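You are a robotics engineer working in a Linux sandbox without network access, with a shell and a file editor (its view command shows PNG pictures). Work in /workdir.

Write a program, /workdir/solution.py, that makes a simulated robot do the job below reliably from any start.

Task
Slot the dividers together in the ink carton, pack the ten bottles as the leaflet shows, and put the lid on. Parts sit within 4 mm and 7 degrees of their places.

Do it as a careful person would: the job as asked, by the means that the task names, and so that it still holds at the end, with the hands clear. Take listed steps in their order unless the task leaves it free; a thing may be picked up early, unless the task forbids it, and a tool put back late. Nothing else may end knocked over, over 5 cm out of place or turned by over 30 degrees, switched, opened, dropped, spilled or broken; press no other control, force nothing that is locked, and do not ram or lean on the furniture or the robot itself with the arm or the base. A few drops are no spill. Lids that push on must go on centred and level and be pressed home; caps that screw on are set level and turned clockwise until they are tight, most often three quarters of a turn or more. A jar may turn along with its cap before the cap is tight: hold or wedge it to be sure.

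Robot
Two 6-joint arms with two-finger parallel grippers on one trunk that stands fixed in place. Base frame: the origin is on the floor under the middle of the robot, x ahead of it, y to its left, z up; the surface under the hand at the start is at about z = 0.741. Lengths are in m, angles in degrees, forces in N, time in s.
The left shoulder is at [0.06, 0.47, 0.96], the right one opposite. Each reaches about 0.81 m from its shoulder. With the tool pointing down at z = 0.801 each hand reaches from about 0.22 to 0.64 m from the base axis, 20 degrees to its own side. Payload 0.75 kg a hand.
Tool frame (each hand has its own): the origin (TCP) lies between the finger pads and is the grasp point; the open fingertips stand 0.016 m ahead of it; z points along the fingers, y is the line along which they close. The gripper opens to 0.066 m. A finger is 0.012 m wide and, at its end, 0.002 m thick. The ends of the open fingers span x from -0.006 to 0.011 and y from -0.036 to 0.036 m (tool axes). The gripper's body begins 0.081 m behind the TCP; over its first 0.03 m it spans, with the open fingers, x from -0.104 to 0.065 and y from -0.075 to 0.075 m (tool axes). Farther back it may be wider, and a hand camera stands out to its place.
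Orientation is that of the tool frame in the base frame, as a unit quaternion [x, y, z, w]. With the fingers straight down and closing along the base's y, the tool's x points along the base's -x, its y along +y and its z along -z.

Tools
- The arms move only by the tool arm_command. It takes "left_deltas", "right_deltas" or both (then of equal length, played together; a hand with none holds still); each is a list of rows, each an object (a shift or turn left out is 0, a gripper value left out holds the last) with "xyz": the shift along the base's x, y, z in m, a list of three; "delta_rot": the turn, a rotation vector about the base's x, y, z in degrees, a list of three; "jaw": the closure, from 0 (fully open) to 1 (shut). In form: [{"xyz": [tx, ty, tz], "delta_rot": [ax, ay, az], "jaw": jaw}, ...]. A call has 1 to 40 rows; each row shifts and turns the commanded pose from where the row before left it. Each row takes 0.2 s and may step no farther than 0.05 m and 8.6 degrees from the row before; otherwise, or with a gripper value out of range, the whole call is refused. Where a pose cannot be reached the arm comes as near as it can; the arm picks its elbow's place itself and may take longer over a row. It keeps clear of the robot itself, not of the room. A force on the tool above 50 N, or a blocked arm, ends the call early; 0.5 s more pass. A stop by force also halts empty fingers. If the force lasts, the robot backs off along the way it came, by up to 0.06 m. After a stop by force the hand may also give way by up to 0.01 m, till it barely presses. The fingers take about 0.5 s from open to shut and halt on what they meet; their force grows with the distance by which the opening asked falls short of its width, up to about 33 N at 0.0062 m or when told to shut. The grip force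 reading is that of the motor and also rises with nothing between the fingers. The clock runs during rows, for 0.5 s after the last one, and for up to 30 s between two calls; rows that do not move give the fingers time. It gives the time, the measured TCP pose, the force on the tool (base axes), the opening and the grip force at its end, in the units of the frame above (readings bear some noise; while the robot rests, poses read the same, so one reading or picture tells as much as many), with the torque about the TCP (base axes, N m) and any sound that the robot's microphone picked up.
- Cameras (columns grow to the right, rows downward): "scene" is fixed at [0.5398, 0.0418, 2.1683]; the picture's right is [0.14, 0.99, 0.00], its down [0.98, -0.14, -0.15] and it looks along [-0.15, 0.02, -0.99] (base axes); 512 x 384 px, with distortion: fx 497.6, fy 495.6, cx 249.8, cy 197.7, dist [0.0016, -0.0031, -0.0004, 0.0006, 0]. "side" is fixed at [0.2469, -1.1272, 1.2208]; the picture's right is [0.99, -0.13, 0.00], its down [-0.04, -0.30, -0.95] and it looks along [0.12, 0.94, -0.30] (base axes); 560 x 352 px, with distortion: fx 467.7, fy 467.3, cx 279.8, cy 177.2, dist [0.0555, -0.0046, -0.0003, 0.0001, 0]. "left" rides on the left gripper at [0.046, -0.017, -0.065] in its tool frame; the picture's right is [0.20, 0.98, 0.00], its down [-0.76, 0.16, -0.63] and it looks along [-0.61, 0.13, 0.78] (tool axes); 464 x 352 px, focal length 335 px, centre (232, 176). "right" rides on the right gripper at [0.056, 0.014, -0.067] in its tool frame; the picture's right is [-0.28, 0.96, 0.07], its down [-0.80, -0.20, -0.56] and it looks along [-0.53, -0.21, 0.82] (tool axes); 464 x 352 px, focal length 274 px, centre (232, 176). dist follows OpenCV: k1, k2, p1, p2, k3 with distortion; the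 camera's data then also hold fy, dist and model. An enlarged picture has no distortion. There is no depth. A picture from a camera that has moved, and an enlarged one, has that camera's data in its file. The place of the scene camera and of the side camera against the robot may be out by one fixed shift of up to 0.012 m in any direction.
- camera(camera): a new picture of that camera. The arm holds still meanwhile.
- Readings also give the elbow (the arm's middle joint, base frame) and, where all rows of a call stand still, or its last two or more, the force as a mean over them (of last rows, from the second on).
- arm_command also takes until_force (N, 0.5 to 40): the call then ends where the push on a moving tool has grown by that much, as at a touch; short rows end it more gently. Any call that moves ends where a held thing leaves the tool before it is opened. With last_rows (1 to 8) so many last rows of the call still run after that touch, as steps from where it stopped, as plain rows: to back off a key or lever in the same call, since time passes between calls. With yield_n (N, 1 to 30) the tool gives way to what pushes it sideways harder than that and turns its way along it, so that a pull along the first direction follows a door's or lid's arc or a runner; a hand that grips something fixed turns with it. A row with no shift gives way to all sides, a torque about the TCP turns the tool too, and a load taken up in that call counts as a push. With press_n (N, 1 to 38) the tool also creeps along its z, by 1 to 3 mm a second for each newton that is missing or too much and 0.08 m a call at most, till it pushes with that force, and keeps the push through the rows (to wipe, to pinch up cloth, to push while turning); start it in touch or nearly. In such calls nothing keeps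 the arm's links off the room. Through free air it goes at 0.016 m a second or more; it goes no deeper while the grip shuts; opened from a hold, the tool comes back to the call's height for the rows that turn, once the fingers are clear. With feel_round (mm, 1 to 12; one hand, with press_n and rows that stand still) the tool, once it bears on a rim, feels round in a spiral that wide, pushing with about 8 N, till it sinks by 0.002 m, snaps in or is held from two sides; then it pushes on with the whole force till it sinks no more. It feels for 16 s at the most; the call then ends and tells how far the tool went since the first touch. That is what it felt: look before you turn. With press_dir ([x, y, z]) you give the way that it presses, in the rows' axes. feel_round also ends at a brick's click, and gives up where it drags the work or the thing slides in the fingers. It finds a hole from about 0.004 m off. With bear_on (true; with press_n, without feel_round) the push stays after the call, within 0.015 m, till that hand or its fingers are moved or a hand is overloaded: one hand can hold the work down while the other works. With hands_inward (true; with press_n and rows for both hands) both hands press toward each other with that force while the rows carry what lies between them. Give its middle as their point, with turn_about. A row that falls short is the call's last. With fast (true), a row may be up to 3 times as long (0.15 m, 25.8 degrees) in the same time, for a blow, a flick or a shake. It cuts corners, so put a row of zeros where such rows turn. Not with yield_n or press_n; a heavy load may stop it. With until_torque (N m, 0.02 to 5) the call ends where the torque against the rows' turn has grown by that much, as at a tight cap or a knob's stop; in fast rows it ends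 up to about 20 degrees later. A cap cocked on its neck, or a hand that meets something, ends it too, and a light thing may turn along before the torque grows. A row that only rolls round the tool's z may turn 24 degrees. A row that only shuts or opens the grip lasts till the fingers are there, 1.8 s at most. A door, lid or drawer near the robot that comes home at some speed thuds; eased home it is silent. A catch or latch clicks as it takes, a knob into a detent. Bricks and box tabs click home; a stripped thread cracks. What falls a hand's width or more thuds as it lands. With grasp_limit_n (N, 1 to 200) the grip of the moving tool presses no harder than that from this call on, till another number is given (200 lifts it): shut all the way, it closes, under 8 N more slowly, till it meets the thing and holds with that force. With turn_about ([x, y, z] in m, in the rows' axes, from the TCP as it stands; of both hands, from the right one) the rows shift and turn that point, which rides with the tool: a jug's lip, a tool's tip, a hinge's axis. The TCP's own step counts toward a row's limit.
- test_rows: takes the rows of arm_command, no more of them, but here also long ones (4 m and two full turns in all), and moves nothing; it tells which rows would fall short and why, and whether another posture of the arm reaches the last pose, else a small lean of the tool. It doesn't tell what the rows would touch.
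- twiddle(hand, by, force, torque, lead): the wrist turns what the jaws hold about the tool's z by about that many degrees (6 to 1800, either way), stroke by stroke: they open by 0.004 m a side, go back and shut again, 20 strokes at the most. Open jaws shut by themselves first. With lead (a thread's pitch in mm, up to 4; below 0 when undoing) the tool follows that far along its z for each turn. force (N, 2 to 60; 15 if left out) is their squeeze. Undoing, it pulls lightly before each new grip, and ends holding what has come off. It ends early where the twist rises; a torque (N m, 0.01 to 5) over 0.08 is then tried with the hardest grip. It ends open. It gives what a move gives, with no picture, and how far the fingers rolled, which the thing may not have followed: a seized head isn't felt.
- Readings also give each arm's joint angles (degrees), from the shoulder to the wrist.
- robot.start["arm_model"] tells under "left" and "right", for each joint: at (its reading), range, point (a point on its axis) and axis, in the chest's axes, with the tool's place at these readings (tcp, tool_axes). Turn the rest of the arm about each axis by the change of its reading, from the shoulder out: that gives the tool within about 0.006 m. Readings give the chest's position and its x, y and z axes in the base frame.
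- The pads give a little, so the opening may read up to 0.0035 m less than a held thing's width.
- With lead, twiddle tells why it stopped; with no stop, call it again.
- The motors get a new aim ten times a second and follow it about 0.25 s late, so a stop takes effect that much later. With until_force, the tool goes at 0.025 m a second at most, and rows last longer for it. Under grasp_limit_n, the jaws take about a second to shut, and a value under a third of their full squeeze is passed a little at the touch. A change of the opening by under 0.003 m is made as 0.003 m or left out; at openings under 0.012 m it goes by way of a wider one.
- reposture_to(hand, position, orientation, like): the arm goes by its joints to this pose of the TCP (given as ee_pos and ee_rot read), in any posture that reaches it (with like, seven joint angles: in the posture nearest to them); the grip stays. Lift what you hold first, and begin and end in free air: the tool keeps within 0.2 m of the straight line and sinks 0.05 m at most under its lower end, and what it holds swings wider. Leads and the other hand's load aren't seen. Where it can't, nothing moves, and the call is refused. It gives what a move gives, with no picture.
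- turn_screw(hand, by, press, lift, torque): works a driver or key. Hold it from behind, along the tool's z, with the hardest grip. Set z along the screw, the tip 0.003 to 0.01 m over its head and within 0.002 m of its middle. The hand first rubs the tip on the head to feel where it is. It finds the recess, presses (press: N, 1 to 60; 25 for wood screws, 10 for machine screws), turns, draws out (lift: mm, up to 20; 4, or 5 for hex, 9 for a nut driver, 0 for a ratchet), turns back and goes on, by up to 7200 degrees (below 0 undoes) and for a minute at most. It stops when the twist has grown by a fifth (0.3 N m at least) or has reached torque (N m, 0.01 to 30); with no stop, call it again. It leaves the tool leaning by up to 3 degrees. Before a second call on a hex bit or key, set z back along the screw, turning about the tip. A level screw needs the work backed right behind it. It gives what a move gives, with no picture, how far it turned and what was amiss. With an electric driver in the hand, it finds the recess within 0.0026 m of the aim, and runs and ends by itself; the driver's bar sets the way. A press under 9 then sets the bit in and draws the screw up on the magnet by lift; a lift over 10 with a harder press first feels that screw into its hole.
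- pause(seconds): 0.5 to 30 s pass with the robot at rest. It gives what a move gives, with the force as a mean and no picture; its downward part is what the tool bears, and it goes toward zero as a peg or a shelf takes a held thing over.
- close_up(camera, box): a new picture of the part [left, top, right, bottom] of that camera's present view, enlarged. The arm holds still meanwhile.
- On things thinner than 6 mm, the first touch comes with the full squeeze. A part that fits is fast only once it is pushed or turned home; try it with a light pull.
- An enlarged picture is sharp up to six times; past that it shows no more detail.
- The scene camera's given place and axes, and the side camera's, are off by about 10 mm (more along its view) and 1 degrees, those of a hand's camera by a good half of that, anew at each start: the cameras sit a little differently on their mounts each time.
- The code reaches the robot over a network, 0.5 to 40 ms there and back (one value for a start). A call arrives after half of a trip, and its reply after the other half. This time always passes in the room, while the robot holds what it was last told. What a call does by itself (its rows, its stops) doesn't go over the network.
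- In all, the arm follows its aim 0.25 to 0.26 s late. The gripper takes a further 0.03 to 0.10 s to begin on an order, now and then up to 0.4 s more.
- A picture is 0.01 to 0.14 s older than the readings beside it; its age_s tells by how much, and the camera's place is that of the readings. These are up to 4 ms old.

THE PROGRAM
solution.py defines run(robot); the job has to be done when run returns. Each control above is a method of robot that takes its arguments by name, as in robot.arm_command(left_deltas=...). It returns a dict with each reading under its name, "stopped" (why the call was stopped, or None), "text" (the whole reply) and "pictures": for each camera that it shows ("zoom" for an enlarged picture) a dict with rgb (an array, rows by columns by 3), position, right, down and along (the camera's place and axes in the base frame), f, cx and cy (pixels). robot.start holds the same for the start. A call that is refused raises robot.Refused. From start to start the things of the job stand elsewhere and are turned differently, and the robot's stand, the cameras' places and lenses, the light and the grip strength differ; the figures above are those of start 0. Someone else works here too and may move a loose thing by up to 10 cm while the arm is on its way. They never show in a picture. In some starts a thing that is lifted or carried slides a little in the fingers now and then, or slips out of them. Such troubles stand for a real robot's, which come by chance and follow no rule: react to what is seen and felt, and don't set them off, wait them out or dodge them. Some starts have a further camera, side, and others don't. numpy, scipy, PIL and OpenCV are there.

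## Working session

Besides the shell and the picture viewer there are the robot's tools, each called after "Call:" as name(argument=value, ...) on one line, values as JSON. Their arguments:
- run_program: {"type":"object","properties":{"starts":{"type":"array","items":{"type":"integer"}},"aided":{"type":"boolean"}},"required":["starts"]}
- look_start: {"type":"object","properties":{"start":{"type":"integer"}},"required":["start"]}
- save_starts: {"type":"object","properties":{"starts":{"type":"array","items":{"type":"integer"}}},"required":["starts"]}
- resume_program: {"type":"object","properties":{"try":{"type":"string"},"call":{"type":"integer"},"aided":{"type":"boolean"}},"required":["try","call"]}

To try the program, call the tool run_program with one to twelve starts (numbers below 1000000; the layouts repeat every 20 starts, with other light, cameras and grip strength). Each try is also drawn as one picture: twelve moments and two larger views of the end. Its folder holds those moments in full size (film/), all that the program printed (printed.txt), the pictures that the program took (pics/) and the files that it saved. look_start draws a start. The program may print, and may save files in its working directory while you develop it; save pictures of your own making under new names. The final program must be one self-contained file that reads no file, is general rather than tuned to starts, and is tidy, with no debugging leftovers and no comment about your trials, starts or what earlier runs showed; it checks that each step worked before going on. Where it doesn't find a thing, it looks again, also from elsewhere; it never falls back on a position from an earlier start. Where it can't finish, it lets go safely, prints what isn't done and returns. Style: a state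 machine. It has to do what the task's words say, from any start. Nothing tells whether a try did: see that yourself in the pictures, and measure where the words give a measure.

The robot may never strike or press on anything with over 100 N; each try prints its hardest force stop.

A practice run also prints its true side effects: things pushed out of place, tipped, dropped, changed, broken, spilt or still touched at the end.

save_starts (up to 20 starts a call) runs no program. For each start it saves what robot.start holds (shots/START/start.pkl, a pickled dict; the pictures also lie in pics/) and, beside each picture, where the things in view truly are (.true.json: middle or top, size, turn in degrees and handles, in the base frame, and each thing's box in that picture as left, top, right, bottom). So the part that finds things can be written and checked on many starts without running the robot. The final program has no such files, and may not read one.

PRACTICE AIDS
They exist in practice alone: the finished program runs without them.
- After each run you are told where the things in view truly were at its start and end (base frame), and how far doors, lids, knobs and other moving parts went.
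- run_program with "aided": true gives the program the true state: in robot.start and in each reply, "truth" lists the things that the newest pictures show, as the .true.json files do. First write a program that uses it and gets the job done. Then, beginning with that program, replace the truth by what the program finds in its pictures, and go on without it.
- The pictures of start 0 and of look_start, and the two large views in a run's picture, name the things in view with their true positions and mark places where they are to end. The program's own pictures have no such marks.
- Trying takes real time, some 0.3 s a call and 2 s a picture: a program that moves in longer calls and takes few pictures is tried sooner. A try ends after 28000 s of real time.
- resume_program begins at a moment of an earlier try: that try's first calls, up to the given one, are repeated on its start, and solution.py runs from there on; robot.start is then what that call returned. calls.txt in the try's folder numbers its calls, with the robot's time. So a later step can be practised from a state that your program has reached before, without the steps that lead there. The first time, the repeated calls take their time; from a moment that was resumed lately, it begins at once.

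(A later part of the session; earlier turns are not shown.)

```bash
cd /workdir && cat src/10_base.py src/50_arm.py
```

```text
"""Packs the ink carton: slots the dividers together, puts in the ten bottles, fits the lid.

The parts fit to about a millimetre, while the arms and cameras are off by far more. So every
picture is matched against the outlines of the parts, and the matches feed one Kalman filter that
holds the parts' poses together with the errors of the cameras and the joints. A state machine
(class Job) works from that estimate and checks each step by sight and by feel.

Lengths are in metres and angles in radians; the shapes of the parts are written in millimetres.
A pose is a 4 x 4 matrix.
"""
import itertools
from collections import namedtuple

import cv2
import numpy as np
from numpy.linalg import inv, norm
from scipy.spatial.transform import Rotation

MM = 1e-3
DEG = np.pi / 180
IDENTITY = np.eye(4)


# ------------------------------------------------------------------------------------ geometry

def shift(x=0.0, y=0.0, z=0.0):
    """A pure shift; arrays give a stack of poses."""
    offset = np.stack(np.broadcast_arrays(x, y, z), axis=-1)
    pose = np.tile(np.eye(4), offset.shape[:-1] + (1, 1))
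    pose[..., :3, 3] = offset
    return pose


def turn(axis, angle):
    """A pure turn about "x", "y" or "z"; an array gives a stack of poses."""
    i, j = {"x": (1, 2), "y": (2, 0), "z": (0, 1)}[axis]
    pose = shift(np.zeros(np.shape(angle)))
    pose[..., i, i] = pose[..., j, j] = np.cos(angle)
    pose[..., j, i] = np.sin(angle)
    pose[..., i, j] = -np.sin(angle)
    return pose


def stretch(scale):
    return np.eye(4) * np.where(np.arange(4) < 3, np.asarray(scale)[..., None, None], 1)


def to_pose(step):
    """The pose of a step: a shift and a rotation vector."""
    step = np.asarray(step, float)
    pose = shift(step[..., 0], step[..., 1], step[..., 2])
    pose[..., :3, :3] = Rotation.from_rotvec(step[..., 3:6]).as_matrix()
    return pose


def to_step(pose):
    return np.r_[pose[:3, 3], Rotation.from_matrix(pose[:3, :3]).as_rotvec()]


def step_between(start, end):
    """The shift and rotation vector, in the base's axes, that lead from one pose to another."""
    return np.r_[end[:3, 3] - start[:3, 3], to_step(end @ inv(start))[3:]]


def carry(pose, points):
    """Points (n, 3) of a frame, as seen from outside it."""
    return points @ np.swapaxes(pose[..., :3, :3], -1, -2) + pose[..., None, :3, 3]


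def raised(pose, height):
    return shift(z=height) @ pose


def yaw_of(pose):
    return np.arctan2(pose[..., 1, 0], pose[..., 0, 0])


def on_ground(pose):
    """The level pose at height zero with the same place and yaw."""
    return shift(*pose[:2, 3]) @ turn("z", yaw_of(pose))


def tilt_of(pose):
    return np.arccos(np.clip(pose[..., 2, 2], -1, 1))


def unit(vectors):
    return vectors / np.maximum(norm(vectors, axis=-1, keepdims=True), 1e-12)


def ramp(value, zero, one):
    return np.clip((value - zero) / (one - zero), 0, 1)


def grid(*axes):
    """All combinations of the given values, as one flat array for each axis."""
    return [values.ravel() for values in np.meshgrid(*axes, indexing="ij")]


def piecemeal(function, rows, size):
    """Applies a function to so many rows at a time, which saves memory."""
    return np.concatenate([function(part) for part in np.array_split(rows, 1 + len(rows) // size)])


def spread(x, y, z, roll, pitch, yaw):
    """Six sizes that go with a step, given in millimetres and degrees."""
    return np.array([x * MM, y * MM, z * MM, roll * DEG, pitch * DEG, yaw * DEG])


# ---------------------------------------------------------------------------------- kinematics

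ELBOW_OFFSET, UPPER_ARM, FOREARM, HAND_LENGTH = 0.05955, 0.3, 0.3, 0.1998
SHOULDERS = {"left": shift(0.06, 0.47, 0.96), "right": shift(0.06, -0.47, 0.96)}
POINTING_DOWN = turn("y", np.pi)


def joint_frames(q):
    """The frames of the six joints and of the tool, seen from the shoulder."""
    frames = [turn("z", q[..., 0])]
    for link in (turn("y", q[..., 1]),
                 shift(ELBOW_OFFSET, 0, UPPER_ARM) @ turn("y", q[..., 2] - np.pi / 2),
                 shift(FOREARM) @ turn("x", q[..., 3]),
                 turn("y", q[..., 4]),
                 turn("x", q[..., 5]),
                 shift(HAND_LENGTH) @ turn("y", np.pi / 2)):
        frames.append(frames[-1] @ link)
    return frames


def joint_twists(frames):
    """For each joint a column: the velocity that it gives the origin, and its axis."""
    axes = np.array([frame[:3, k] for frame, k in zip(frames, (2, 1, 1, 0, 1, 0))])
    points = np.array([frame[:3, 3] for frame in frames[:6]])
    return np.hstack([np.cross(points, axes), axes]).T


def joints_for(tool):
    """Joint angles for tool poses seen from the shoulder; NaN where out of reach."""
    x, y, z = np.moveaxis(tool[..., :3, 3] - HAND_LENGTH * tool[..., :3, 2], -1, 0)
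    upper, crank = np.hypot(ELBOW_OFFSET, UPPER_ARM), np.arctan2(ELBOW_OFFSET, UPPER_ARM)
    span = np.sqrt(x * x + y * y + z * z)
    with np.errstate(invalid="ignore"):
        rise = np.arccos((upper ** 2 + span ** 2 - FOREARM ** 2) / (2 * upper * span))
        bend = np.arccos((upper ** 2 + FOREARM ** 2 - span ** 2) / (2 * upper * FOREARM))
    waist = np.arctan2(y, x)
    shoulder = np.pi / 2 - np.arctan2(z, np.hypot(x, y)) - rise - crank
    elbow = np.pi - bend + crank
    wrist = turn("y", np.pi / 2 - shoulder - elbow) @ turn("z", -waist) @ tool @ turn("y", -np.pi / 2)
    return np.stack([waist, shoulder, elbow,
                     np.arctan2(wrist[..., 1, 0], -wrist[..., 2, 0]),
                     np.arccos(np.clip(wrist[..., 0, 0], -1, 1)),
                     np.arctan2(wrist[..., 0, 1], wrist[..., 0, 2])], axis=-1)


# ------------------------------------------------------------------------------- the estimate

class Belief:
    """A joint Gaussian estimate of everything that is only roughly known."""

    def __init__(self):
        self.mean = np.zeros(0)
        self.cov = np.zeros((0, 0))

    def add(self, sigma):
        """Adds unknowns with mean zero and returns their place in the state."""
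        span = slice(len(self.mean), len(self.mean) + len(sigma))
        self.mean = np.pad(self.mean, (0, len(sigma)))
        self.cov = np.pad(self.cov, (0, len(sigma)))
        self.reset(span, sigma)
        return span

    def reset(self, span, sigma):
        self.mean[span] = self.cov[span, :] = self.cov[:, span] = 0
        self.cov[span, span] = np.diag(np.square(sigma))

    def absorb(self, model, info, pull):
        """Iterated Kalman update with the likelihood exp(pull . m - m . info . m / 2).

        model() gives m and its Jacobian at the present mean.
        """
        start = self.mean.copy()
        for _ in range(3):
            value, jacobian = model()
            cross = self.cov @ jacobian.T
            gain = cross @ inv(np.eye(len(value)) + info @ jacobian @ cross)
            self.mean = start + gain @ (pull + info @ (jacobian @ (self.mean - start) - value))
        cov = self.cov - gain @ info @ cross.T
        self.cov = (cov + cov.T) / 2


class Frame:
    """A pose in the estimate: a nominal pose on a parent frame, followed by an unknown step."""

    def __init__(self, belief, parent, nominal, sigma):
        self.belief, self.parent, self.nominal = belief, parent, nominal
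        self.span = belief.add(sigma)

    def put(self, parent, nominal, sigma):
        """Forgets what was known and starts afresh on this parent."""
        self.parent, self.nominal = parent, nominal
        self.belief.reset(self.span, sigma)

    def loosen(self, sigma):
        """Allows for a further unknown step."""
        self.belief.cov[self.span, self.span] += np.diag(np.square(sigma))

    @property
    def local(self):
        return self.nominal @ to_pose(self.belief.mean[self.span])

    @property
    def pose(self):
        return self.parent.pose @ self.local if self.parent else self.local

    def linearise(self):
        """The pose, and its twist in the base frame for each unknown of the estimate."""
        base, twists = (self.parent.linearise() if self.parent
                        else (np.eye(4), np.zeros((6, len(self.belief.mean)))))
        pose, axes = base @ self.local, (base @ self.nominal)[:3, :3]
        twists[:, self.span] = np.block([[axes, np.cross(pose[:3, 3], axes.T).T],
                                         [np.zeros((3, 3)), axes]])
        return pose, twists


class ToolFrame:
    """A hand's true pose: the joint readings, each with an unknown offset, from the shoulder."""

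    OFFSETS = np.array([0.8, 0.5, 0.5, 3.0, 3.0, 2.0]) * DEG

    def __init__(self, belief, shoulder):
        self.belief, self.shoulder = belief, shoulder
        self.span = belief.add(self.OFFSETS)
        self.reading = np.zeros(6)

    def frames_at(self, reading):
        shoulder = self.shoulder.pose
        return [shoulder @ frame for frame in joint_frames(reading + self.belief.mean[self.span])]

    def reading_for(self, pose):
        return joints_for(inv(self.shoulder.pose) @ pose) - self.belief.mean[self.span]

    @property
    def pose(self):
        return self.frames_at(self.reading)[-1]

    def linearise(self):
        twists, frames = self.shoulder.linearise()[1], self.frames_at(self.reading)
        twists[:, self.span] = joint_twists(frames)
        return frames[-1], twists


def own_steps(pose, twists):
    """Twists in the base frame, written as steps of a frame at that pose."""
    back = pose[:3, :3].T
    return np.vstack([back @ (twists[:3] + np.cross(twists[3:].T, pose[:3, 3]).T), back @ twists[3:]])


def root_of(cov):
    values, vectors = np.linalg.eigh(cov)
    return vectors * np.sqrt(np.maximum(values, 0))


# ------------------------------------------------------------------------------------- the arms

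JOINT_SIGNS = {"left": np.array([-1, 1, 1, -1, 1, -1]), "right": np.ones(6)}
LOWEST_JOINTS = np.array([-110, -70, 36, -125, 20, -165]) * DEG
HIGHEST_JOINTS = np.array([110, 68, 160, 125, 112, 165]) * DEG
FULL_GAP, APPROACH = 0.066, 0.07
PLATFORM_FRONT, PLATFORM_TOP, COLUMN_RADIUS = 0.179, 0.837, 0.112
SAG = np.array([0, -1.3, -0.5, 0, 0.2, 0]) * DEG
TOOL_PLAY = spread(0.2, 0.2, 0.2, 0.05, 0.05, 0.05)


class Setback(Exception):
    """A step did not go as planned."""


def camera_pose(shot):
    pose = np.eye(4)
    pose[:3] = np.column_stack([shot["right"], shot["down"], shot["along"], shot["position"]])
    return to_pose(to_step(pose))


def slack(reading):
    """How far friction makes the joints trail their aim; at the shoulder it grows with the reach."""
    return np.array([0.09, 0.75 + 1.05 * norm(joint_frames(reading)[-1][:2, 3]), 0.35, 0.08, 0.22, 0.09]) * DEG


def gap_between(balls, others):
    distances = norm(balls[0][..., None, :] - others[0], axis=-1)
    return np.min(distances - balls[1][:, None] - others[1], axis=(-2, -1))


class Arm:
    """One arm with its hand and camera. Poses that go in or out are true ones, not readings."""

    def __init__(self, robot, world, side):
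        self.robot, self.world, self.side, self.partner = robot, world, side, None
        belief = world.belief
        self.joints = ToolFrame(belief, Frame(belief, None, SHOULDERS[side], spread(10, 4, 1.5, 0.4, 0.4, 0)))
        self.tool = Frame(belief, self.joints, IDENTITY, TOOL_PLAY)
        self.take_readings(robot.start)
        mount = inv(self.as_read(self.joints.reading)) @ camera_pose(robot.start["pictures"][side])
        self.camera = Frame(belief, self.tool, mount, spread(5, 5, 8, 0.7, 0.7, 0.7))
        self.wish = self.heading = self.sag = self.command = None
        self.start_afresh()

    @property
    def pose(self):
        return self.tool.pose

    @property
    def intent(self):
        """Where the tool would come to rest if nothing were in its way."""
        return self.joints.frames_at(self.wish)[-1]

    def as_read(self, reading):
        """The tool pose that the robot itself reckons from joint readings."""
        return SHOULDERS[self.side] @ joint_frames(reading)[-1]

    def start_afresh(self):
        """At the start and after a stop, the robot's command is what holds the arm where it is."""
        self.wish, self.heading, self.sag = self.joints.reading, np.zeros(6), SAG
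        self.command = self.as_read(self.wish + SAG)

    def take_readings(self, reply):
        angles = np.delete(reply[f"{self.side}_joint angles"], 2) * DEG * JOINT_SIGNS[self.side]
        tool = joint_frames(angles)[-1]
        tool[:3, 3] = reply[f"{self.side}_ee_pos"] - SHOULDERS[self.side][:3, 3]
        self.joints.reading, self.gap = joints_for(tool), reply[f"{self.side}_finger_gap"]
        self.world.belief.reset(self.tool.span, TOOL_PLAY)

    # What the arm can do.

    def strain(self, poses):
        """A cost that grows toward the joints' limits, and is infinite beyond them."""
        q = self.joints.reading_for(poses)
        room = np.minimum(q - LOWEST_JOINTS, HIGHEST_JOINTS - q)
        return np.where(np.all(room > 0, axis=-1), np.sum(ramp(room, 20 * DEG, 0) ** 2, axis=-1), np.inf)

    def bearing(self, poses):
        """The direction of places as seen from the shoulder."""
        way = poses[..., :2, 3] - SHOULDERS[self.side][:2, 3]
        return np.arctan2(way[..., 1], way[..., 0])

    def body(self, gap):
        """The hand as balls in the tool frame: their centres and radii."""
        fingers = finger_points(gap).reshape(-1, 3)
        balls = [(x, y, -93, 15) for x in (-12, 12) for y in range(-64, 65, 16)]
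        balls += [(-10, 0, -125, 35), (0, 0, -160, 35), (0, 0, -200, 40),
                  (-60, 0, -125, 22), (-85, 0, -118, 29), (-100, 0, -110, 28)]
        balls = np.vstack([np.multiply(balls, MM), np.r_[(self.camera.nominal @ shift(z=-0.012))[:3, 3], 0.02]])
        return np.vstack([fingers, balls[:, :3]]), np.r_[np.zeros(len(fingers)), balls[:, 3]]

    def balls(self, reading):
        """The hand and the forearm at these joint readings, as balls in the base frame."""
        frames, (centres, radii) = self.joints.frames_at(reading), self.body(0)
        forearm = np.linspace(frames[2][:3, 3], frames[3][:3, 3], 8)
        return np.vstack([carry(frames[-1], centres[radii > 0]), forearm]), np.r_[radii[radii > 0], np.full(8, 0.04)]

    def clearance(self, poses, gap, solids):
        """The least distance from the hand, at each of these poses, to the table, the solids and the robot.

        The robot guards its own body by the pose as read, not by the true one.
        """
        centres, radii = self.body(gap)
        points = carry(poses, centres)
        x, y, z = np.moveaxis(carry(self.as_read(self.joints.reading_for(poses)), centres), -1, 0)
        distances = [points[..., 2] - self.world.table.pose[2, 3], self.world.distance(points, solids),
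                     np.maximum(x - PLATFORM_FRONT, z - PLATFORM_TOP),
                     np.hypot(x - SHOULDERS[self.side][0, 3], y - SHOULDERS[self.side][1, 3]) - COLUMN_RADIUS]
        return np.min(np.min(distances, axis=0) - radii, axis=-1)

    def elbow_room(self, poses, solids):
        """The open hand's clearance, also from the other arm as that stands now."""
        (centres, radii), partner = self.body(FULL_GAP), self.partner.balls(self.partner.joints.reading)
        apart = piecemeal(lambda part: gap_between((carry(part, centres), radii), partner), poses, 20)
        return np.minimum(self.clearance(poses, FULL_GAP, solids), apart)

    def hulls(self):
        """Convex parts of the arm, for what they hide from a camera."""
        frames, cube = self.joints.frames_at(self.joints.reading), np.column_stack(grid(*[(-1, 1)] * 3))
        parts = [np.vstack([carry(a, 0.04 * cube), carry(b, 0.04 * cube)])
                 for a, b in itertools.pairwise([frames[1], frames[2], frames[3], self.pose @ shift(z=-0.13)])]
        for middle, half in (((0, 0, -93), (30, 77, 14)), ((-75, 0, -115), (43, 24, 28))):
            parts.append(carry(self.pose, (middle + cube * half) * MM))
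        return parts + [carry(self.camera.pose @ shift(z=-0.012), 0.014 * cube)]

    def fingers(self):
        return [carry(self.pose, finger) for finger in finger_points(self.gap)]

    # Moving.

    def drive(self, wishes, gap=None, rest=0, **options):
        """Sends rows for the joint readings that are wished, allowing for each joint's sag and friction."""
        rows = []
        for wish in wishes:
            self.heading = np.where(np.abs(wish - self.wish) > 0.03 * DEG, np.sign(wish - self.wish), self.heading)
            self.sag = SAG + (self.sag - SAG) * np.exp(-np.abs(wish - self.wish).max() / (40 * DEG))
            command = self.as_read(wish + self.sag + self.heading * slack(wish))
            step = step_between(self.command, command)
            parts = 1 + int(max(norm(step[:3]) / 0.049, norm(step[3:]) / (8.5 * DEG)))
            rows += [{"xyz": (step[:3] / parts).tolist(), "delta_rot": (step[3:] / parts / DEG).tolist()}] * parts
            self.wish, self.command = wish, command
        rows += [{}] * rest
        if gap is not None:
            rows[0] = dict(rows[0], jaw=float(np.clip(1 - gap / FULL_GAP, 0, 1)))
        for first in range(0, len(rows), 40):
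            reply = self.robot.arm_command(**{f"{self.side}_deltas": rows[first:first + 40]}, **options)
            self.take_readings(reply)
            trouble = reply["stopped"] or next((key for key in reply if "out of reach" in key), None)
            if trouble:
                self.start_afresh()
                raise Setback(f"the {self.side} arm stopped: {trouble}")

    def learn(self, start, wishes):
        """Corrects the sag by how far a free move missed, unless the shoulder has merely stuck."""
        miss, heading = self.wish - self.joints.reading, self.heading[1]
        one_way = np.all(np.diff(wishes[:, 1], prepend=start[1]) * heading > -0.03 * DEG)
        followed = one_way and (self.joints.reading - start)[1] * heading > 0.3 * DEG
        miss[1] *= followed or miss[1] * heading > 0
        self.sag, self.wish = self.sag + miss, self.joints.reading

    def readings_along(self, start, end, pace):
        step = step_between(start, end)
        count = 1 + int(max(norm(step[:3]) / pace, norm(step[3:]) / (6 * DEG)))
        parts = np.outer(np.arange(1, count + 1) / count, step)
        poses = to_pose(parts) @ start
        poses[:, :3, 3] = start[:3, 3] + parts[:, :3]
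        return self.joints.reading_for(poses)

    def follow(self, readings, touching=False, **options):
        """Leads the joints through these readings. Free moves teach how far they trail their aim."""
        if np.isnan(readings).any():
            raise Setback(f"a pose is out of the {self.side} arm's reach")
        start = self.joints.reading
        self.drive(readings, **options)
        if not touching:
            if norm(step_between(self.pose, self.intent)[:3]) > 0.03:
                raise Setback(f"the {self.side} arm is held back")
            self.learn(start, np.array(readings))

    def go(self, goal, pace=0.025, **options):
        """Goes in a straight line; pace is the length of a row."""
        self.follow(self.readings_along(self.intent, goal, pace), **options)

    def swayed(self, pose, offset):
        """The pose in which the waist and the wrist, which have little friction, shift a load by a level offset."""
        out, aside = turn("z", -self.bearing(pose))[:2, :2] @ offset
        radius = norm((pose - SHOULDERS[self.side])[:2, 3])
        return self.joints.frames_at(self.joints.reading_for(pose) + [aside / radius, 0, 0, 0, -out / 0.25, 0])[-1]

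    def wiggle(self, goal, width=1.5 * MM):
        """Goes to a pose that is near, while the load is swayed to all sides."""
        poses = [self.swayed(goal, width * np.sin([2 * phase, phase])) for phase in np.linspace(0, 2 * np.pi, 13)]
        self.follow(self.joints.reading_for(np.array(poses)), touching=True)

    def settle(self, goal, tip=np.zeros(3), tolerance=0.6 * MM, tries=5):
        """Nudges a point of the tool frame to where it is at the goal, at the height that it has.

        The shoulder, which has by far the most friction, stays as it is.
        """
        allowed = np.r_[tolerance, tolerance, spread(0, 0, 1.2, 0.8, 0.8, 0.4)[2:]]
        reluctance = np.diag((np.array([1.5, 0.01, 1, 1.5, 1.5, 2]) * DEG) ** -2.0)
        for _ in range(tries):
            miss = step_between(self.pose @ shift(*tip), goal @ shift(*tip)) * [1, 1, 0, 1, 1, 1]
            if norm(miss[:2]) > 0.02:
                raise Setback(f"the {self.side} arm is held back")
            if np.all(np.abs(miss) < allowed * [1, 1, 1, 1.5, 1.5, 1]):
                return
            twists = joint_twists(self.joints.frames_at(self.joints.reading))
            jacobian = own_steps(shift(*carry(self.pose, tip)[0]), twists) / allowed[:, None]
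            nudge = np.linalg.solve(jacobian.T @ jacobian + reluctance, jacobian.T @ (miss / allowed))
            self.heading = self.heading * [1, 0, 1, 1, 1, 1]
            self.follow([self.wish + 0.8 * nudge])

    def reach(self, goal, gap):
        """Goes to a grasp; the last part of the way runs along the fingers."""
        if np.any(np.abs(to_step(inv(self.pose) @ goal @ shift(z=-APPROACH))) > spread(20, 20, 20, 10, 10, 10)):
            self.travel(goal @ shift(z=-APPROACH))
        self.go(goal @ shift(z=-0.045), gap=gap)
        self.go(goal @ shift(z=-0.027), pace=0.01)
        self.settle(goal @ shift(z=-0.027), tolerance=2 * MM)
        self.go(goal @ shift(z=-0.005), pace=0.01)
        self.go(goal, pace=0.005)
        self.settle(goal, tolerance=1 * MM, tries=3)

    def relax(self):
        """Leaves the shoulder to its friction, so that the hand does not sink when it lets go."""
        self.heading = self.heading * [1, 0, 1, 1, 1, 1]
        self.drive([self.wish], rest=1)

    def withdraw(self):
        """Backs away along the fingers, and opens them wide once they are clear."""
        self.wish, start = self.joints.reading, self.pose
        self.go(start @ shift(z=-0.05), pace=0.01)
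        self.go(start @ shift(z=-APPROACH), gap=FULL_GAP, rest=2)

    def travel(self, goal, room=0.025, **options):
        """Goes to a pose in free air, over whatever stands between."""
        start, held = self.intent, self.world.riders(self.tool)
        solids, routes = self.world.solids(*held), []
        for rise, inward in itertools.product((0, 0.02, 0.04, 0.07, 0.11), (0, 25 * DEG)):
            level = max(start[2, 3], goal[2, 3]) + rise
            ends = [raised(end, min(level - end[2, 3], 2 * rise)) for end in (start, goal)]
            up, down = self.readings_along(start, ends[0], 0.03), self.readings_along(ends[1], goal, 0.03)
            swing = self.joints.reading_for(ends[1]) - up[-1]
            if np.isnan(np.vstack([up, swing, down])).any():
                continue
            count = 2 + int(np.max((np.abs(swing) + 2 * inward) / (np.array([4, 4, 6, 6, 6, 7]) * DEG)))
            share = np.arange(1, count + 1)[:, None] / count
            across = up[-1] + share * swing + np.sin(np.pi * share) * inward * np.array([0, -0.8, 1, 0, -0.2, 0])
            poses = self.joints.frames_at(across)[-1]
            clearance = self.elbow_room(poses, solids).min()
            for thing in held:
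                skin = carry(poses @ thing.local, self.world.scale * skin_of(thing.shape))
                clearance = min(clearance, self.world.distance(skin, solids).min())
            routes.append((clearance, np.vstack([up, across, down]) if rise else across))
            if clearance >= room:
                break
        clearance, readings = max(routes, key=lambda route: route[0], default=(0, None))
        if clearance <= 2 * MM:
            raise Setback(f"the {self.side} arm has no free way")
        self.follow(readings, **options)

    def rise(self):
        """Goes straight up until the hand and its load are above the things."""
        height = self.world.table.pose[2, 3] + 0.17 - self.pose[2, 3]
        if height > 0:
            self.wish = self.joints.reading
            readings = self.readings_along(self.pose, raised(self.pose, height), 0.01)
            readings = readings[np.isfinite(readings).all(axis=1)]
            if len(readings):
                self.follow(readings, touching=True)

    def touch_down(self):
        """Goes straight down until something bears the hand or its load."""
        while self.pose[2, 3] - self.intent[2, 3] < 0.008:
            self.go(raised(self.intent, -0.005), touching=True)

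    def park(self):
        """Goes to the robot's side, clear of the other arm and of the scene camera's view."""
        side = np.sign(SHOULDERS[self.side][1, 3])
        goal = shift(0.22, 0.68 * side, 1.03) @ turn("z", 0.9 * side) @ POINTING_DOWN
        if norm(step_between(self.pose, goal)[:3]) > 0.06:
            self.travel(goal, room=0.04)

    def set_gap(self, gap, force=200, rest=1):
        self.drive([], gap=gap, rest=1 + rest, grasp_limit_n=force)

    def viewpoint(self, place, distance=0.2, tilt=0.0, swerve=0.0, roll=0.0):
        """A pose from which the camera sees a place past the fingers, as near to the wish as may be."""
        farther, tilts, share = grid((0, 0.04, 0.08, 0.14, 0.22), np.arange(-20, 61, 10) * DEG, (1, 0.6, 0.2))
        poses = (shift(*place[:3, 3]) @ turn("z", self.bearing(place)) @ turn("y", -tilts)
                 @ turn("x", swerve * share) @ POINTING_DOWN @ turn("z", roll * share)
                 @ shift(0.36 * (distance + farther) - 0.03, 0, -distance - farther))
        cost = (self.strain(poses) + 8 * farther + 2 * np.abs(tilts - tilt) + 2 * (1 - share)
                + np.where(self.elbow_room(poses, self.world.solids()) > 0.05, 0, np.inf))
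        return poses[cost.argmin()] if np.isfinite(cost.min()) else None


class Cameras:
    """Takes pictures, with the robot's own parts marked in them."""

    def __init__(self, robot, world, arms):
        self.robot, self.world, self.arms = robot, world, arms
        self.scene = Frame(world.belief, None, camera_pose(robot.start["pictures"]["scene"]),
                           spread(12, 12, 20, 1, 1, 1))

    def shot(self, camera, left=0.0, top=0.0, part=1.0):
        """An enlarged part of a camera's view, given in shares of its width and height."""
        height, width = self.robot.start["pictures"][camera]["rgb"].shape[:2]
        box = [round(left * width), round(top * height), round((left + part) * width), round((top + part) * height)]
        return self.robot.close_up(camera=camera, box=box)["pictures"]["zoom"]

    def develop(self, shot, frame):
        picture = Picture(shot, frame)
        for arm in self.arms:
            doubt = np.sqrt(np.diag(self.world.belief.cov)[arm.camera.span][:3].max())
            for hull in arm.fingers() + ([] if frame is arm.camera else arm.hulls()):
                picture.cover(hull, 1.2 * MM + 1.5 * doubt)
        return picture

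    def from_hand(self, arm, with_fingers=False):
        shot = self.shot(arm.side)
        arm.joints.reading = joints_for(inv(SHOULDERS[arm.side]) @ camera_pose(shot) @ inv(arm.camera.nominal))
        if with_fingers:
            fingers = Thing(self.world, "fingers", OPEN_FINGERS, arm.tool)
            self.world.measure(Picture(shot, arm.camera), fingers, restarts=40)
        return self.develop(shot, arm.camera)

    def close_look(self, arm, place, *view, with_fingers=False):
        """Takes a hand to a viewpoint for a picture of a place; None if it has no such viewpoint."""
        goal = None if self.world.riders(arm.tool) else arm.viewpoint(place, *view)
        if goal is None:
            return None
        arm.travel(goal, room=0.04, gap=FULL_GAP, rest=1)
        return self.from_hand(arm, with_fingers)

    def overview(self):
        """The scene camera's whole view at nearly three times its plain sharpness."""
        corners = itertools.product((0, 0.328, 0.656), repeat=2)
        tiles = [self.shot("scene", left, top, 0.344) for left, top in corners]
        return self.develop(stitch(self.shot("scene"), tiles), self.scene)
```

```bash
cd /workdir && cat src/60_plan.py
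```

```text
# ------------------------------------------------------------------------------------ planning

CARRYING_HEIGHT = 0.106
HALF_TURNS = turn("z", np.array([0, np.pi]))
ANY_TURN = turn("z", np.arange(0, 360, 10) * DEG)

BETWEEN_PADS = spread(4, 0.1, 5, 0.3, 8, 0.25)
DANGLING = spread(4, 0.5, 5, 5, 6, 2)

Handling = namedtuple("Handling", "grips costs symmetries width opening force play")
Move = namedtuple("Move", "cost arm thing handling grip symmetry base place seat")


def pinch(places, tilts):
    """Tool poses with the middle of the pads at these places, leaning by so many degrees in the pads' plane."""
    return places @ turn("y", -tilts * DEG) @ POINTING_DOWN @ shift(-2.7 * MM, 0, -8 * MM)


def cheapest(moves):
    return min(filter(None, moves), key=lambda move: move.cost, default=None)


class Planner:
    """Chooses the arm, the grip and the place for each move.

    With a variety above zero it also takes grips that are not the cheapest.
    """

    def __init__(self, world, arms):
        self.world, self.arms = world, arms
        self.variety = 0

    def handlings(self, thing, packing):
        """The ways to hold a thing."""
        world, sized = self.world, self.world.sized
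        tilts = np.arange(-40, 41, 10)
        if thing in world.bottles:
            low, best, high = (45, 55, 115) if thing.is_lying else (-20, 10, 35 if packing else 60)
            tilts = np.arange(low, high + 1, 5)
            yield Handling(pinch(sized(z=BOTTLE_HEIGHT - 9.5), tilts), ((tilts - best) / 20) ** 2,
                           HALF_TURNS if thing.is_lying else ANY_TURN, 2 * CAP_RADIUS * MM, 0.036, 200, BETWEEN_PADS)
            if thing.is_lying and not packing:
                heights, tilts = grid((40, 28, 16), np.arange(45, 140, 10))
                costs = 1 + ((tilts - 65) / 30) ** 2 + ((heights - 40) / 15) ** 2
                yield Handling(pinch(sized(z=heights), tilts), costs,
                               HALF_TURNS, 2 * BODY_RADIUS * MM, 0.052, 200, BETWEEN_PADS)
        elif thing is world.carton:
            side, along, tilts = grid(np.arange(4), (0, -30, 30, -60, 60), np.arange(-50, 51, 10))
            on_end = side % 2
            places = turn("z", side * np.pi / 2) @ sized(
                along / (1 + 1.4 * on_end), (np.where(on_end, *CARTON_SIZE[:2]) - WALL) / 2, CARTON_SIZE[2] - 13)
            yield Handling(pinch(places, tilts), (tilts / 35) ** 2 + (along / 20) ** 2 + 1.5 * on_end,
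                           HALF_TURNS, WALL * MM, 0.02, 15, DANGLING)
        elif thing is world.lid:
            rolls, tilts = grid(tilts, tilts)
            costs = (tilts / 20) ** 2 + (rolls / 12) ** 2
            yield Handling(pinch(sized(z=HANDLE_HEIGHT) @ turn("x", rolls * DEG), tilts), costs,
                           HALF_TURNS, 2 * HANDLE_RADIUS * MM, 0.03, 200, DANGLING)
        else:
            offset, opening = (0, 0.028) if thing is world.long_divider else (-20, 0.016)
            yield Handling(pinch(sized(offset, 0, CARD_HEIGHT - 12), tilts), (tilts / 20) ** 2,
                           HALF_TURNS, CARD_THICKNESS * MM, opening, 200, BETWEEN_PADS)

    def stance(self, thing):
        """The pose of a thing, with a divider that leans in its slot taken as upright."""
        return raised(on_ground(thing.pose), thing.pose[2, 3]) if thing in self.world.dividers else thing.pose

    def awkwardness(self, arm, tools, gap, solids, lift=CARRYING_HEIGHT):
        """The cost of taking a thing up, or putting it down, at each of these tool poses."""
        roll = np.nan_to_num(arm.joints.reading_for(tools)[..., [3, 5]])
        cost = (arm.strain(tools) + arm.strain(tools @ shift(z=-APPROACH))
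                + arm.strain(raised(tools, lift)) + np.sum((roll / [0.8, 2.2]) ** 2, axis=-1))
        possible = np.isfinite(cost)
        if possible.any():
            way = tools[possible][:, None] @ shift(z=-np.array([0, 0.02, APPROACH]))
            clearance = piecemeal(lambda part: arm.clearance(part, gap, solids), way, 40).min(axis=1)
            cost[possible] += np.where(clearance > 1.5 * MM, 4 * ramp(clearance, 9 * MM, 1.5 * MM) ** 2, np.inf)
        return cost

    def best_move(self, thing, base, places, extra=0.0, surcharge=None):
        """The cheapest Move of a thing to one of the places on a base frame, or None.

        Further costs may be given: extra for each place, and surcharge as a function of the Move.
        """
        packing = base is self.world.carton.frame
        solids, best, bar = self.world.solids(thing), None, np.inf
        for arm, handling in itertools.product(self.arms, self.handlings(thing, packing)):
            taking = self.awkwardness(arm, self.stance(thing) @ handling.symmetries @ handling.grips[:, None],
                                      handling.opening, solids)
            taking += (handling.costs + self.variety * RANDOM.random(len(taking)))[:, None]
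            taking += self.variety * (RANDOM.random() + RANDOM.random(len(handling.symmetries)))
            for k in np.argsort(taking.min(axis=1)):
                if taking[k].min() + np.min(extra) >= bar:
                    break
                ends = places[:, None] @ handling.symmetries
                costs = (taking[k].min() + np.reshape(extra, (-1, 1))
                         + self.awkwardness(arm, base.pose @ ends @ handling.grips[k], handling.opening, solids))
                choice = np.unravel_index(costs.argmin(), costs.shape)
                move = Move(costs[choice], arm, thing, handling, handling.grips[k],
                            handling.symmetries[taking[k].argmin()], base, ends[choice],
                            places[choice[0]] if packing else None)
                if surcharge and move.cost < bar:
                    move = move._replace(cost=move.cost + surcharge(move))
                if move.cost < bar:
                    best, bar = move, move.cost
        return best

    def steadying(self, move):
        """The cost, and the grip on the long divider, for the other hand to keep it up during a move."""
        helper, divider = move.arm.partner, self.world.long_divider
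        along, tilts, flips = grid((-85, -75, -45, 45, 75, 85), np.arange(-50, 51, 5), (0, np.pi))
        grips = pinch(self.world.sized(along, 0, CARD_HEIGHT - 6) @ turn("z", flips), tilts)
        tools = divider.pose @ grips
        costs = self.awkwardness(helper, tools, 0.028, self.world.solids(divider), lift=0) + (tilts / 50) ** 2
        end = move.base.pose @ move.place @ move.grip
        worker = [move.arm.balls(move.arm.joints.reading_for(pose)) for pose in
                  [end @ shift(z=-APPROACH), *raised(end, np.linspace(0, CARRYING_HEIGHT, 4))]]
        for k in np.flatnonzero(np.isfinite(costs)):
            apart = min(gap_between(helper.balls(helper.joints.reading_for(tools[k])), balls) for balls in worker)
            costs[k] += 6 * ramp(apart, 0.06, 0.015) ** 2 if apart > 0.015 else np.inf
        return costs.min(), grips[costs.argmin()]

    def rack_pull(self):
        """The shift that takes the rack far enough from the robot's body for a hand to get at all dividers."""
        rack = self.world.rack
        arm, away = self.nearest_arm(rack), rack.pose[:3, 1] * np.sign(rack.pose[0, 1])
        handling = next(self.handlings(self.world.short_dividers[0], True))
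        places = [self.stance(divider) @ handling.symmetries for divider in self.world.riders(rack.frame)]
        for length in (0, 0.02, 0.033):
            tools = [shift(*(length - 0.008) * away) @ place @ handling.grips[:, None] for place in places]
            if all(self.awkwardness(arm, choices, handling.opening, []).min() < 4 for choices in tools):
                break
        return length * away

    def effort(self, arm, places, tilts):
        """The cost of working above places with the best of these outward tilts."""
        above = shift(places[..., 0, 3], places[..., 1, 3], self.world.table.pose[2, 3] + 0.18)
        above = above @ turn("z", arm.bearing(places))
        return np.min([arm.strain(pinch(above, tilt)) + (tilt / 25) ** 2 for tilt in tilts], axis=0)

    def nearest_arm(self, thing):
        return min(self.arms, key=lambda arm: norm((thing.pose - SHOULDERS[arm.side])[:2, 3]))

    def crowding(self, shape, places, solids):
        """How near the solids come to a shape that is put at each of these places on the table."""
        def nearest(backs):
            points = carry(backs, skin)
            points[..., 2] = 1 * MM
            return distance_to(shape, points).min(axis=1)

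        distances, backs = np.full(len(places), 0.2), inv(places @ stretch(self.world.scale))
        for other, pose in solids:
            near = norm(places[:, :2, 3] - pose[:2, 3], axis=1) < shape.extent + other.extent + 0.06
            skin = carry(pose, skin_of(other)[::2])
            distances[near] = np.minimum(distances[near], piecemeal(nearest, backs[near], 50000 // len(skin)))
        return distances

    def work_place(self):
        """Where on the table the carton is best packed, and the bottles that are in the way there.

        Both hands have the most room in a carton that points about 30 degrees past the helping arm's shoulder.
        """
        world = self.world
        x, y, yaw = grid(np.arange(0.25, 0.48, 0.02), np.arange(-0.16, 0.17, 0.02), np.arange(0, 180, 15) * DEG)
        places = np.vstack([[world.carton.frame.local], shift(x, y) @ turn("z", yaw)])
        slots = places[:, None] @ world.sized(SLOTS[:2])
        cells = places[:, None] @ world.sized(*grid((-2 * CELL_PITCH, 2 * CELL_PITCH), (-22, 22)))
        cost = (2 * self.effort(self.nearest_arm(world.rack), slots, [0]).max(axis=1)
                + self.effort(self.nearest_arm(world.lid), places, [0]))
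        helper = self.nearest_arm(world.rack).partner
        cost += 50 * (np.abs(np.sin(yaw_of(places) - helper.bearing(places))) - 0.5) ** 2
        for arm in self.arms:
            share = np.mean([self.nearest_arm(bottle) is arm for bottle in world.bottles])
            cost += (0.3 + 2 * share) * self.effort(arm, cells, range(0, 31, 5)).clip(max=20).mean(axis=1)
        margin = world.inside_table(carry(places, border(*CARTON_SIZE[:2], 300) * MM * world.scale)).min(axis=1)
        cost += np.where(margin > 8 * MM, 2 * ramp(margin, 0.035, 0.008) ** 2, np.inf)
        cost[0] -= 1.5
        places, cost = places[np.isfinite(cost)], cost[np.isfinite(cost)]
        if not len(places):
            raise Setback("there is no place on the table where both hands reach the carton")
        room = self.crowding(CARTON, places, world.solids(world.carton, *world.bottles))
        bottles = [bottle for bottle in world.bottles if bottle.found]
        in_the_way = np.array([self.crowding(CARTON, places, [(bottle.shape, bottle.pose)]) < 0.012
                               for bottle in bottles])
        cost += np.where(room > 0.012, ramp(room, 0.04, 0.012), 100) + 0.8 * in_the_way.sum(axis=0)
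        return places[cost.argmin()], list(itertools.compress(bottles, in_the_way[:, cost.argmin()]))

    def move_aside(self, thing, goals=None, reserved=None):
        """A Move of a thing to a free spot on the table, from which one grip can take it on to a goal.

        A bottle that lies is set upright, or failing that is laid down with its cap toward the robot.
        """
        world = self.world
        yaws = [0] if thing in world.bottles and not thing.is_lying else np.arange(0, 180, 30) * DEG
        x, y, yaw = grid(np.arange(0.22, 0.66, 0.025), np.arange(-0.6, 0.62, 0.025), yaws)
        places = shift(x, y) @ turn("z", yaw)
        solids = world.solids(thing) + ([] if reserved is None else [(CARTON, reserved)])
        room = self.crowding(thing.shape, places, solids)
        margin = world.inside_table(carry(places, skin_of(thing.shape))).min(axis=1)
        way = norm(places[:, :2, 3] - thing.pose[:2, 3], axis=1)
        efforts = [self.effort(arm, places, [tilt]) + (0 if goals is None else self.effort(arm, goals, [tilt]).min())
                   for arm in self.arms for tilt in range(0, 31, 5)]
        is_free = (room > 0.018) & (margin > 0.02) & (way > 0.03)
        cost = np.where(is_free, 2 * np.min(efforts, axis=0) + 2 * ramp(room, 0.06, 0.018) + way, np.inf)
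        choices = [(places, cost)]
        if thing.is_lying:
            choices.append((places @ turn("z", 105 * DEG) @ inv(world.bottle_side),
                            np.where(np.minimum(room, margin) > 0.06, cost + 4 * np.abs(yaw - 75 * DEG), np.inf)))
        for places, cost in choices:
            order = np.argsort(cost)[:np.isfinite(cost).sum()]
            for first in range(0, min(len(order), 100 * len(yaws) + 200), 30):
                some = order[first:first + 30]
                move = self.best_move(thing, world.table, places[some], cost[some])
                if move:
                    return move
        return None

    def detour(self, things, goals):
        """A Move after which one of these things is easier to get at: of the thing, or of a bottle beside it."""
        world = self.world
        move = cheapest(self.move_aside(thing, goals) for thing in things if thing not in world.dividers)
        neighbours = [(min(self.crowding(bottle.shape, bottle.pose[None], [(thing.shape, thing.pose)])[0]
                           for thing in things), bottle)
                      for bottle in world.riders(world.table) if bottle in world.bottles and bottle not in things]
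        for distance, bottle in sorted(neighbours, key=lambda entry: entry[0]):
            if not move and distance < 0.08:
                move = self.move_aside(bottle, reserved=on_ground(things[0].pose))
        return move
```

```bash
cd /workdir && export OMP_NUM_THREADS=1 && cat dev/launch.sh && dev/launch.sh 2>&1 | tail -5; awk 'length>120' dev/main.py; cp -r src src_046; cp dev/main.py solution.py; python3 -c "
import ast,re,collections
s=open('solution.py').read(); t=ast.parse(s)
names=collections.Counter(re.findall(r'[A-Za-z_]\w*',s))
for n in ast.walk(t):
    if isinstance(n,(ast.FunctionDef,ast.ClassDef)) and names[n.name]<2: print('unused',n.name)
    if isinstance(n,ast.Name) and isinstance(n.ctx,ast.Store) and names[n.id]<2: print('unused',n.id)
    if isinstance(n,ast.Attribute) and isinstance(n.ctx,ast.Store) and names[n.attr]<2: print('unused',n.attr)
"; grep -n -E "open\(|pickle|truth|imwrite|sleep" solution.py; wc solution.py; df -h /workdir | tail -1
```

```text
#!/bin/bash
cd /workdir && python3 dev/build.py && mkdir -p frozen && rm -f frozen/*.py && cp dev/main.py dev/harness.py dev/dbg.py frozen/ && { [ -f dev/hooks.py ] && cp dev/hooks.py frozen/; true; }
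sed -i "s#/workdir/dev#/workdir/frozen#g" frozen/*.py
echo "import sys; sys.path.insert(0,'/workdir/frozen'); from harness import run" > solution.py
python3 dev/harness.py runs/031_start418 45 2>&1 | tail -5; grep -E "^[0-9]+ t" /tmp/rp/log.txt | tail -1 | cut -c1-80
2303 lines
44 t128 INSPECT>grasp 
  2302  13268 115798 solution.py
/dev/vda        252G   20G   62G  25% /
```

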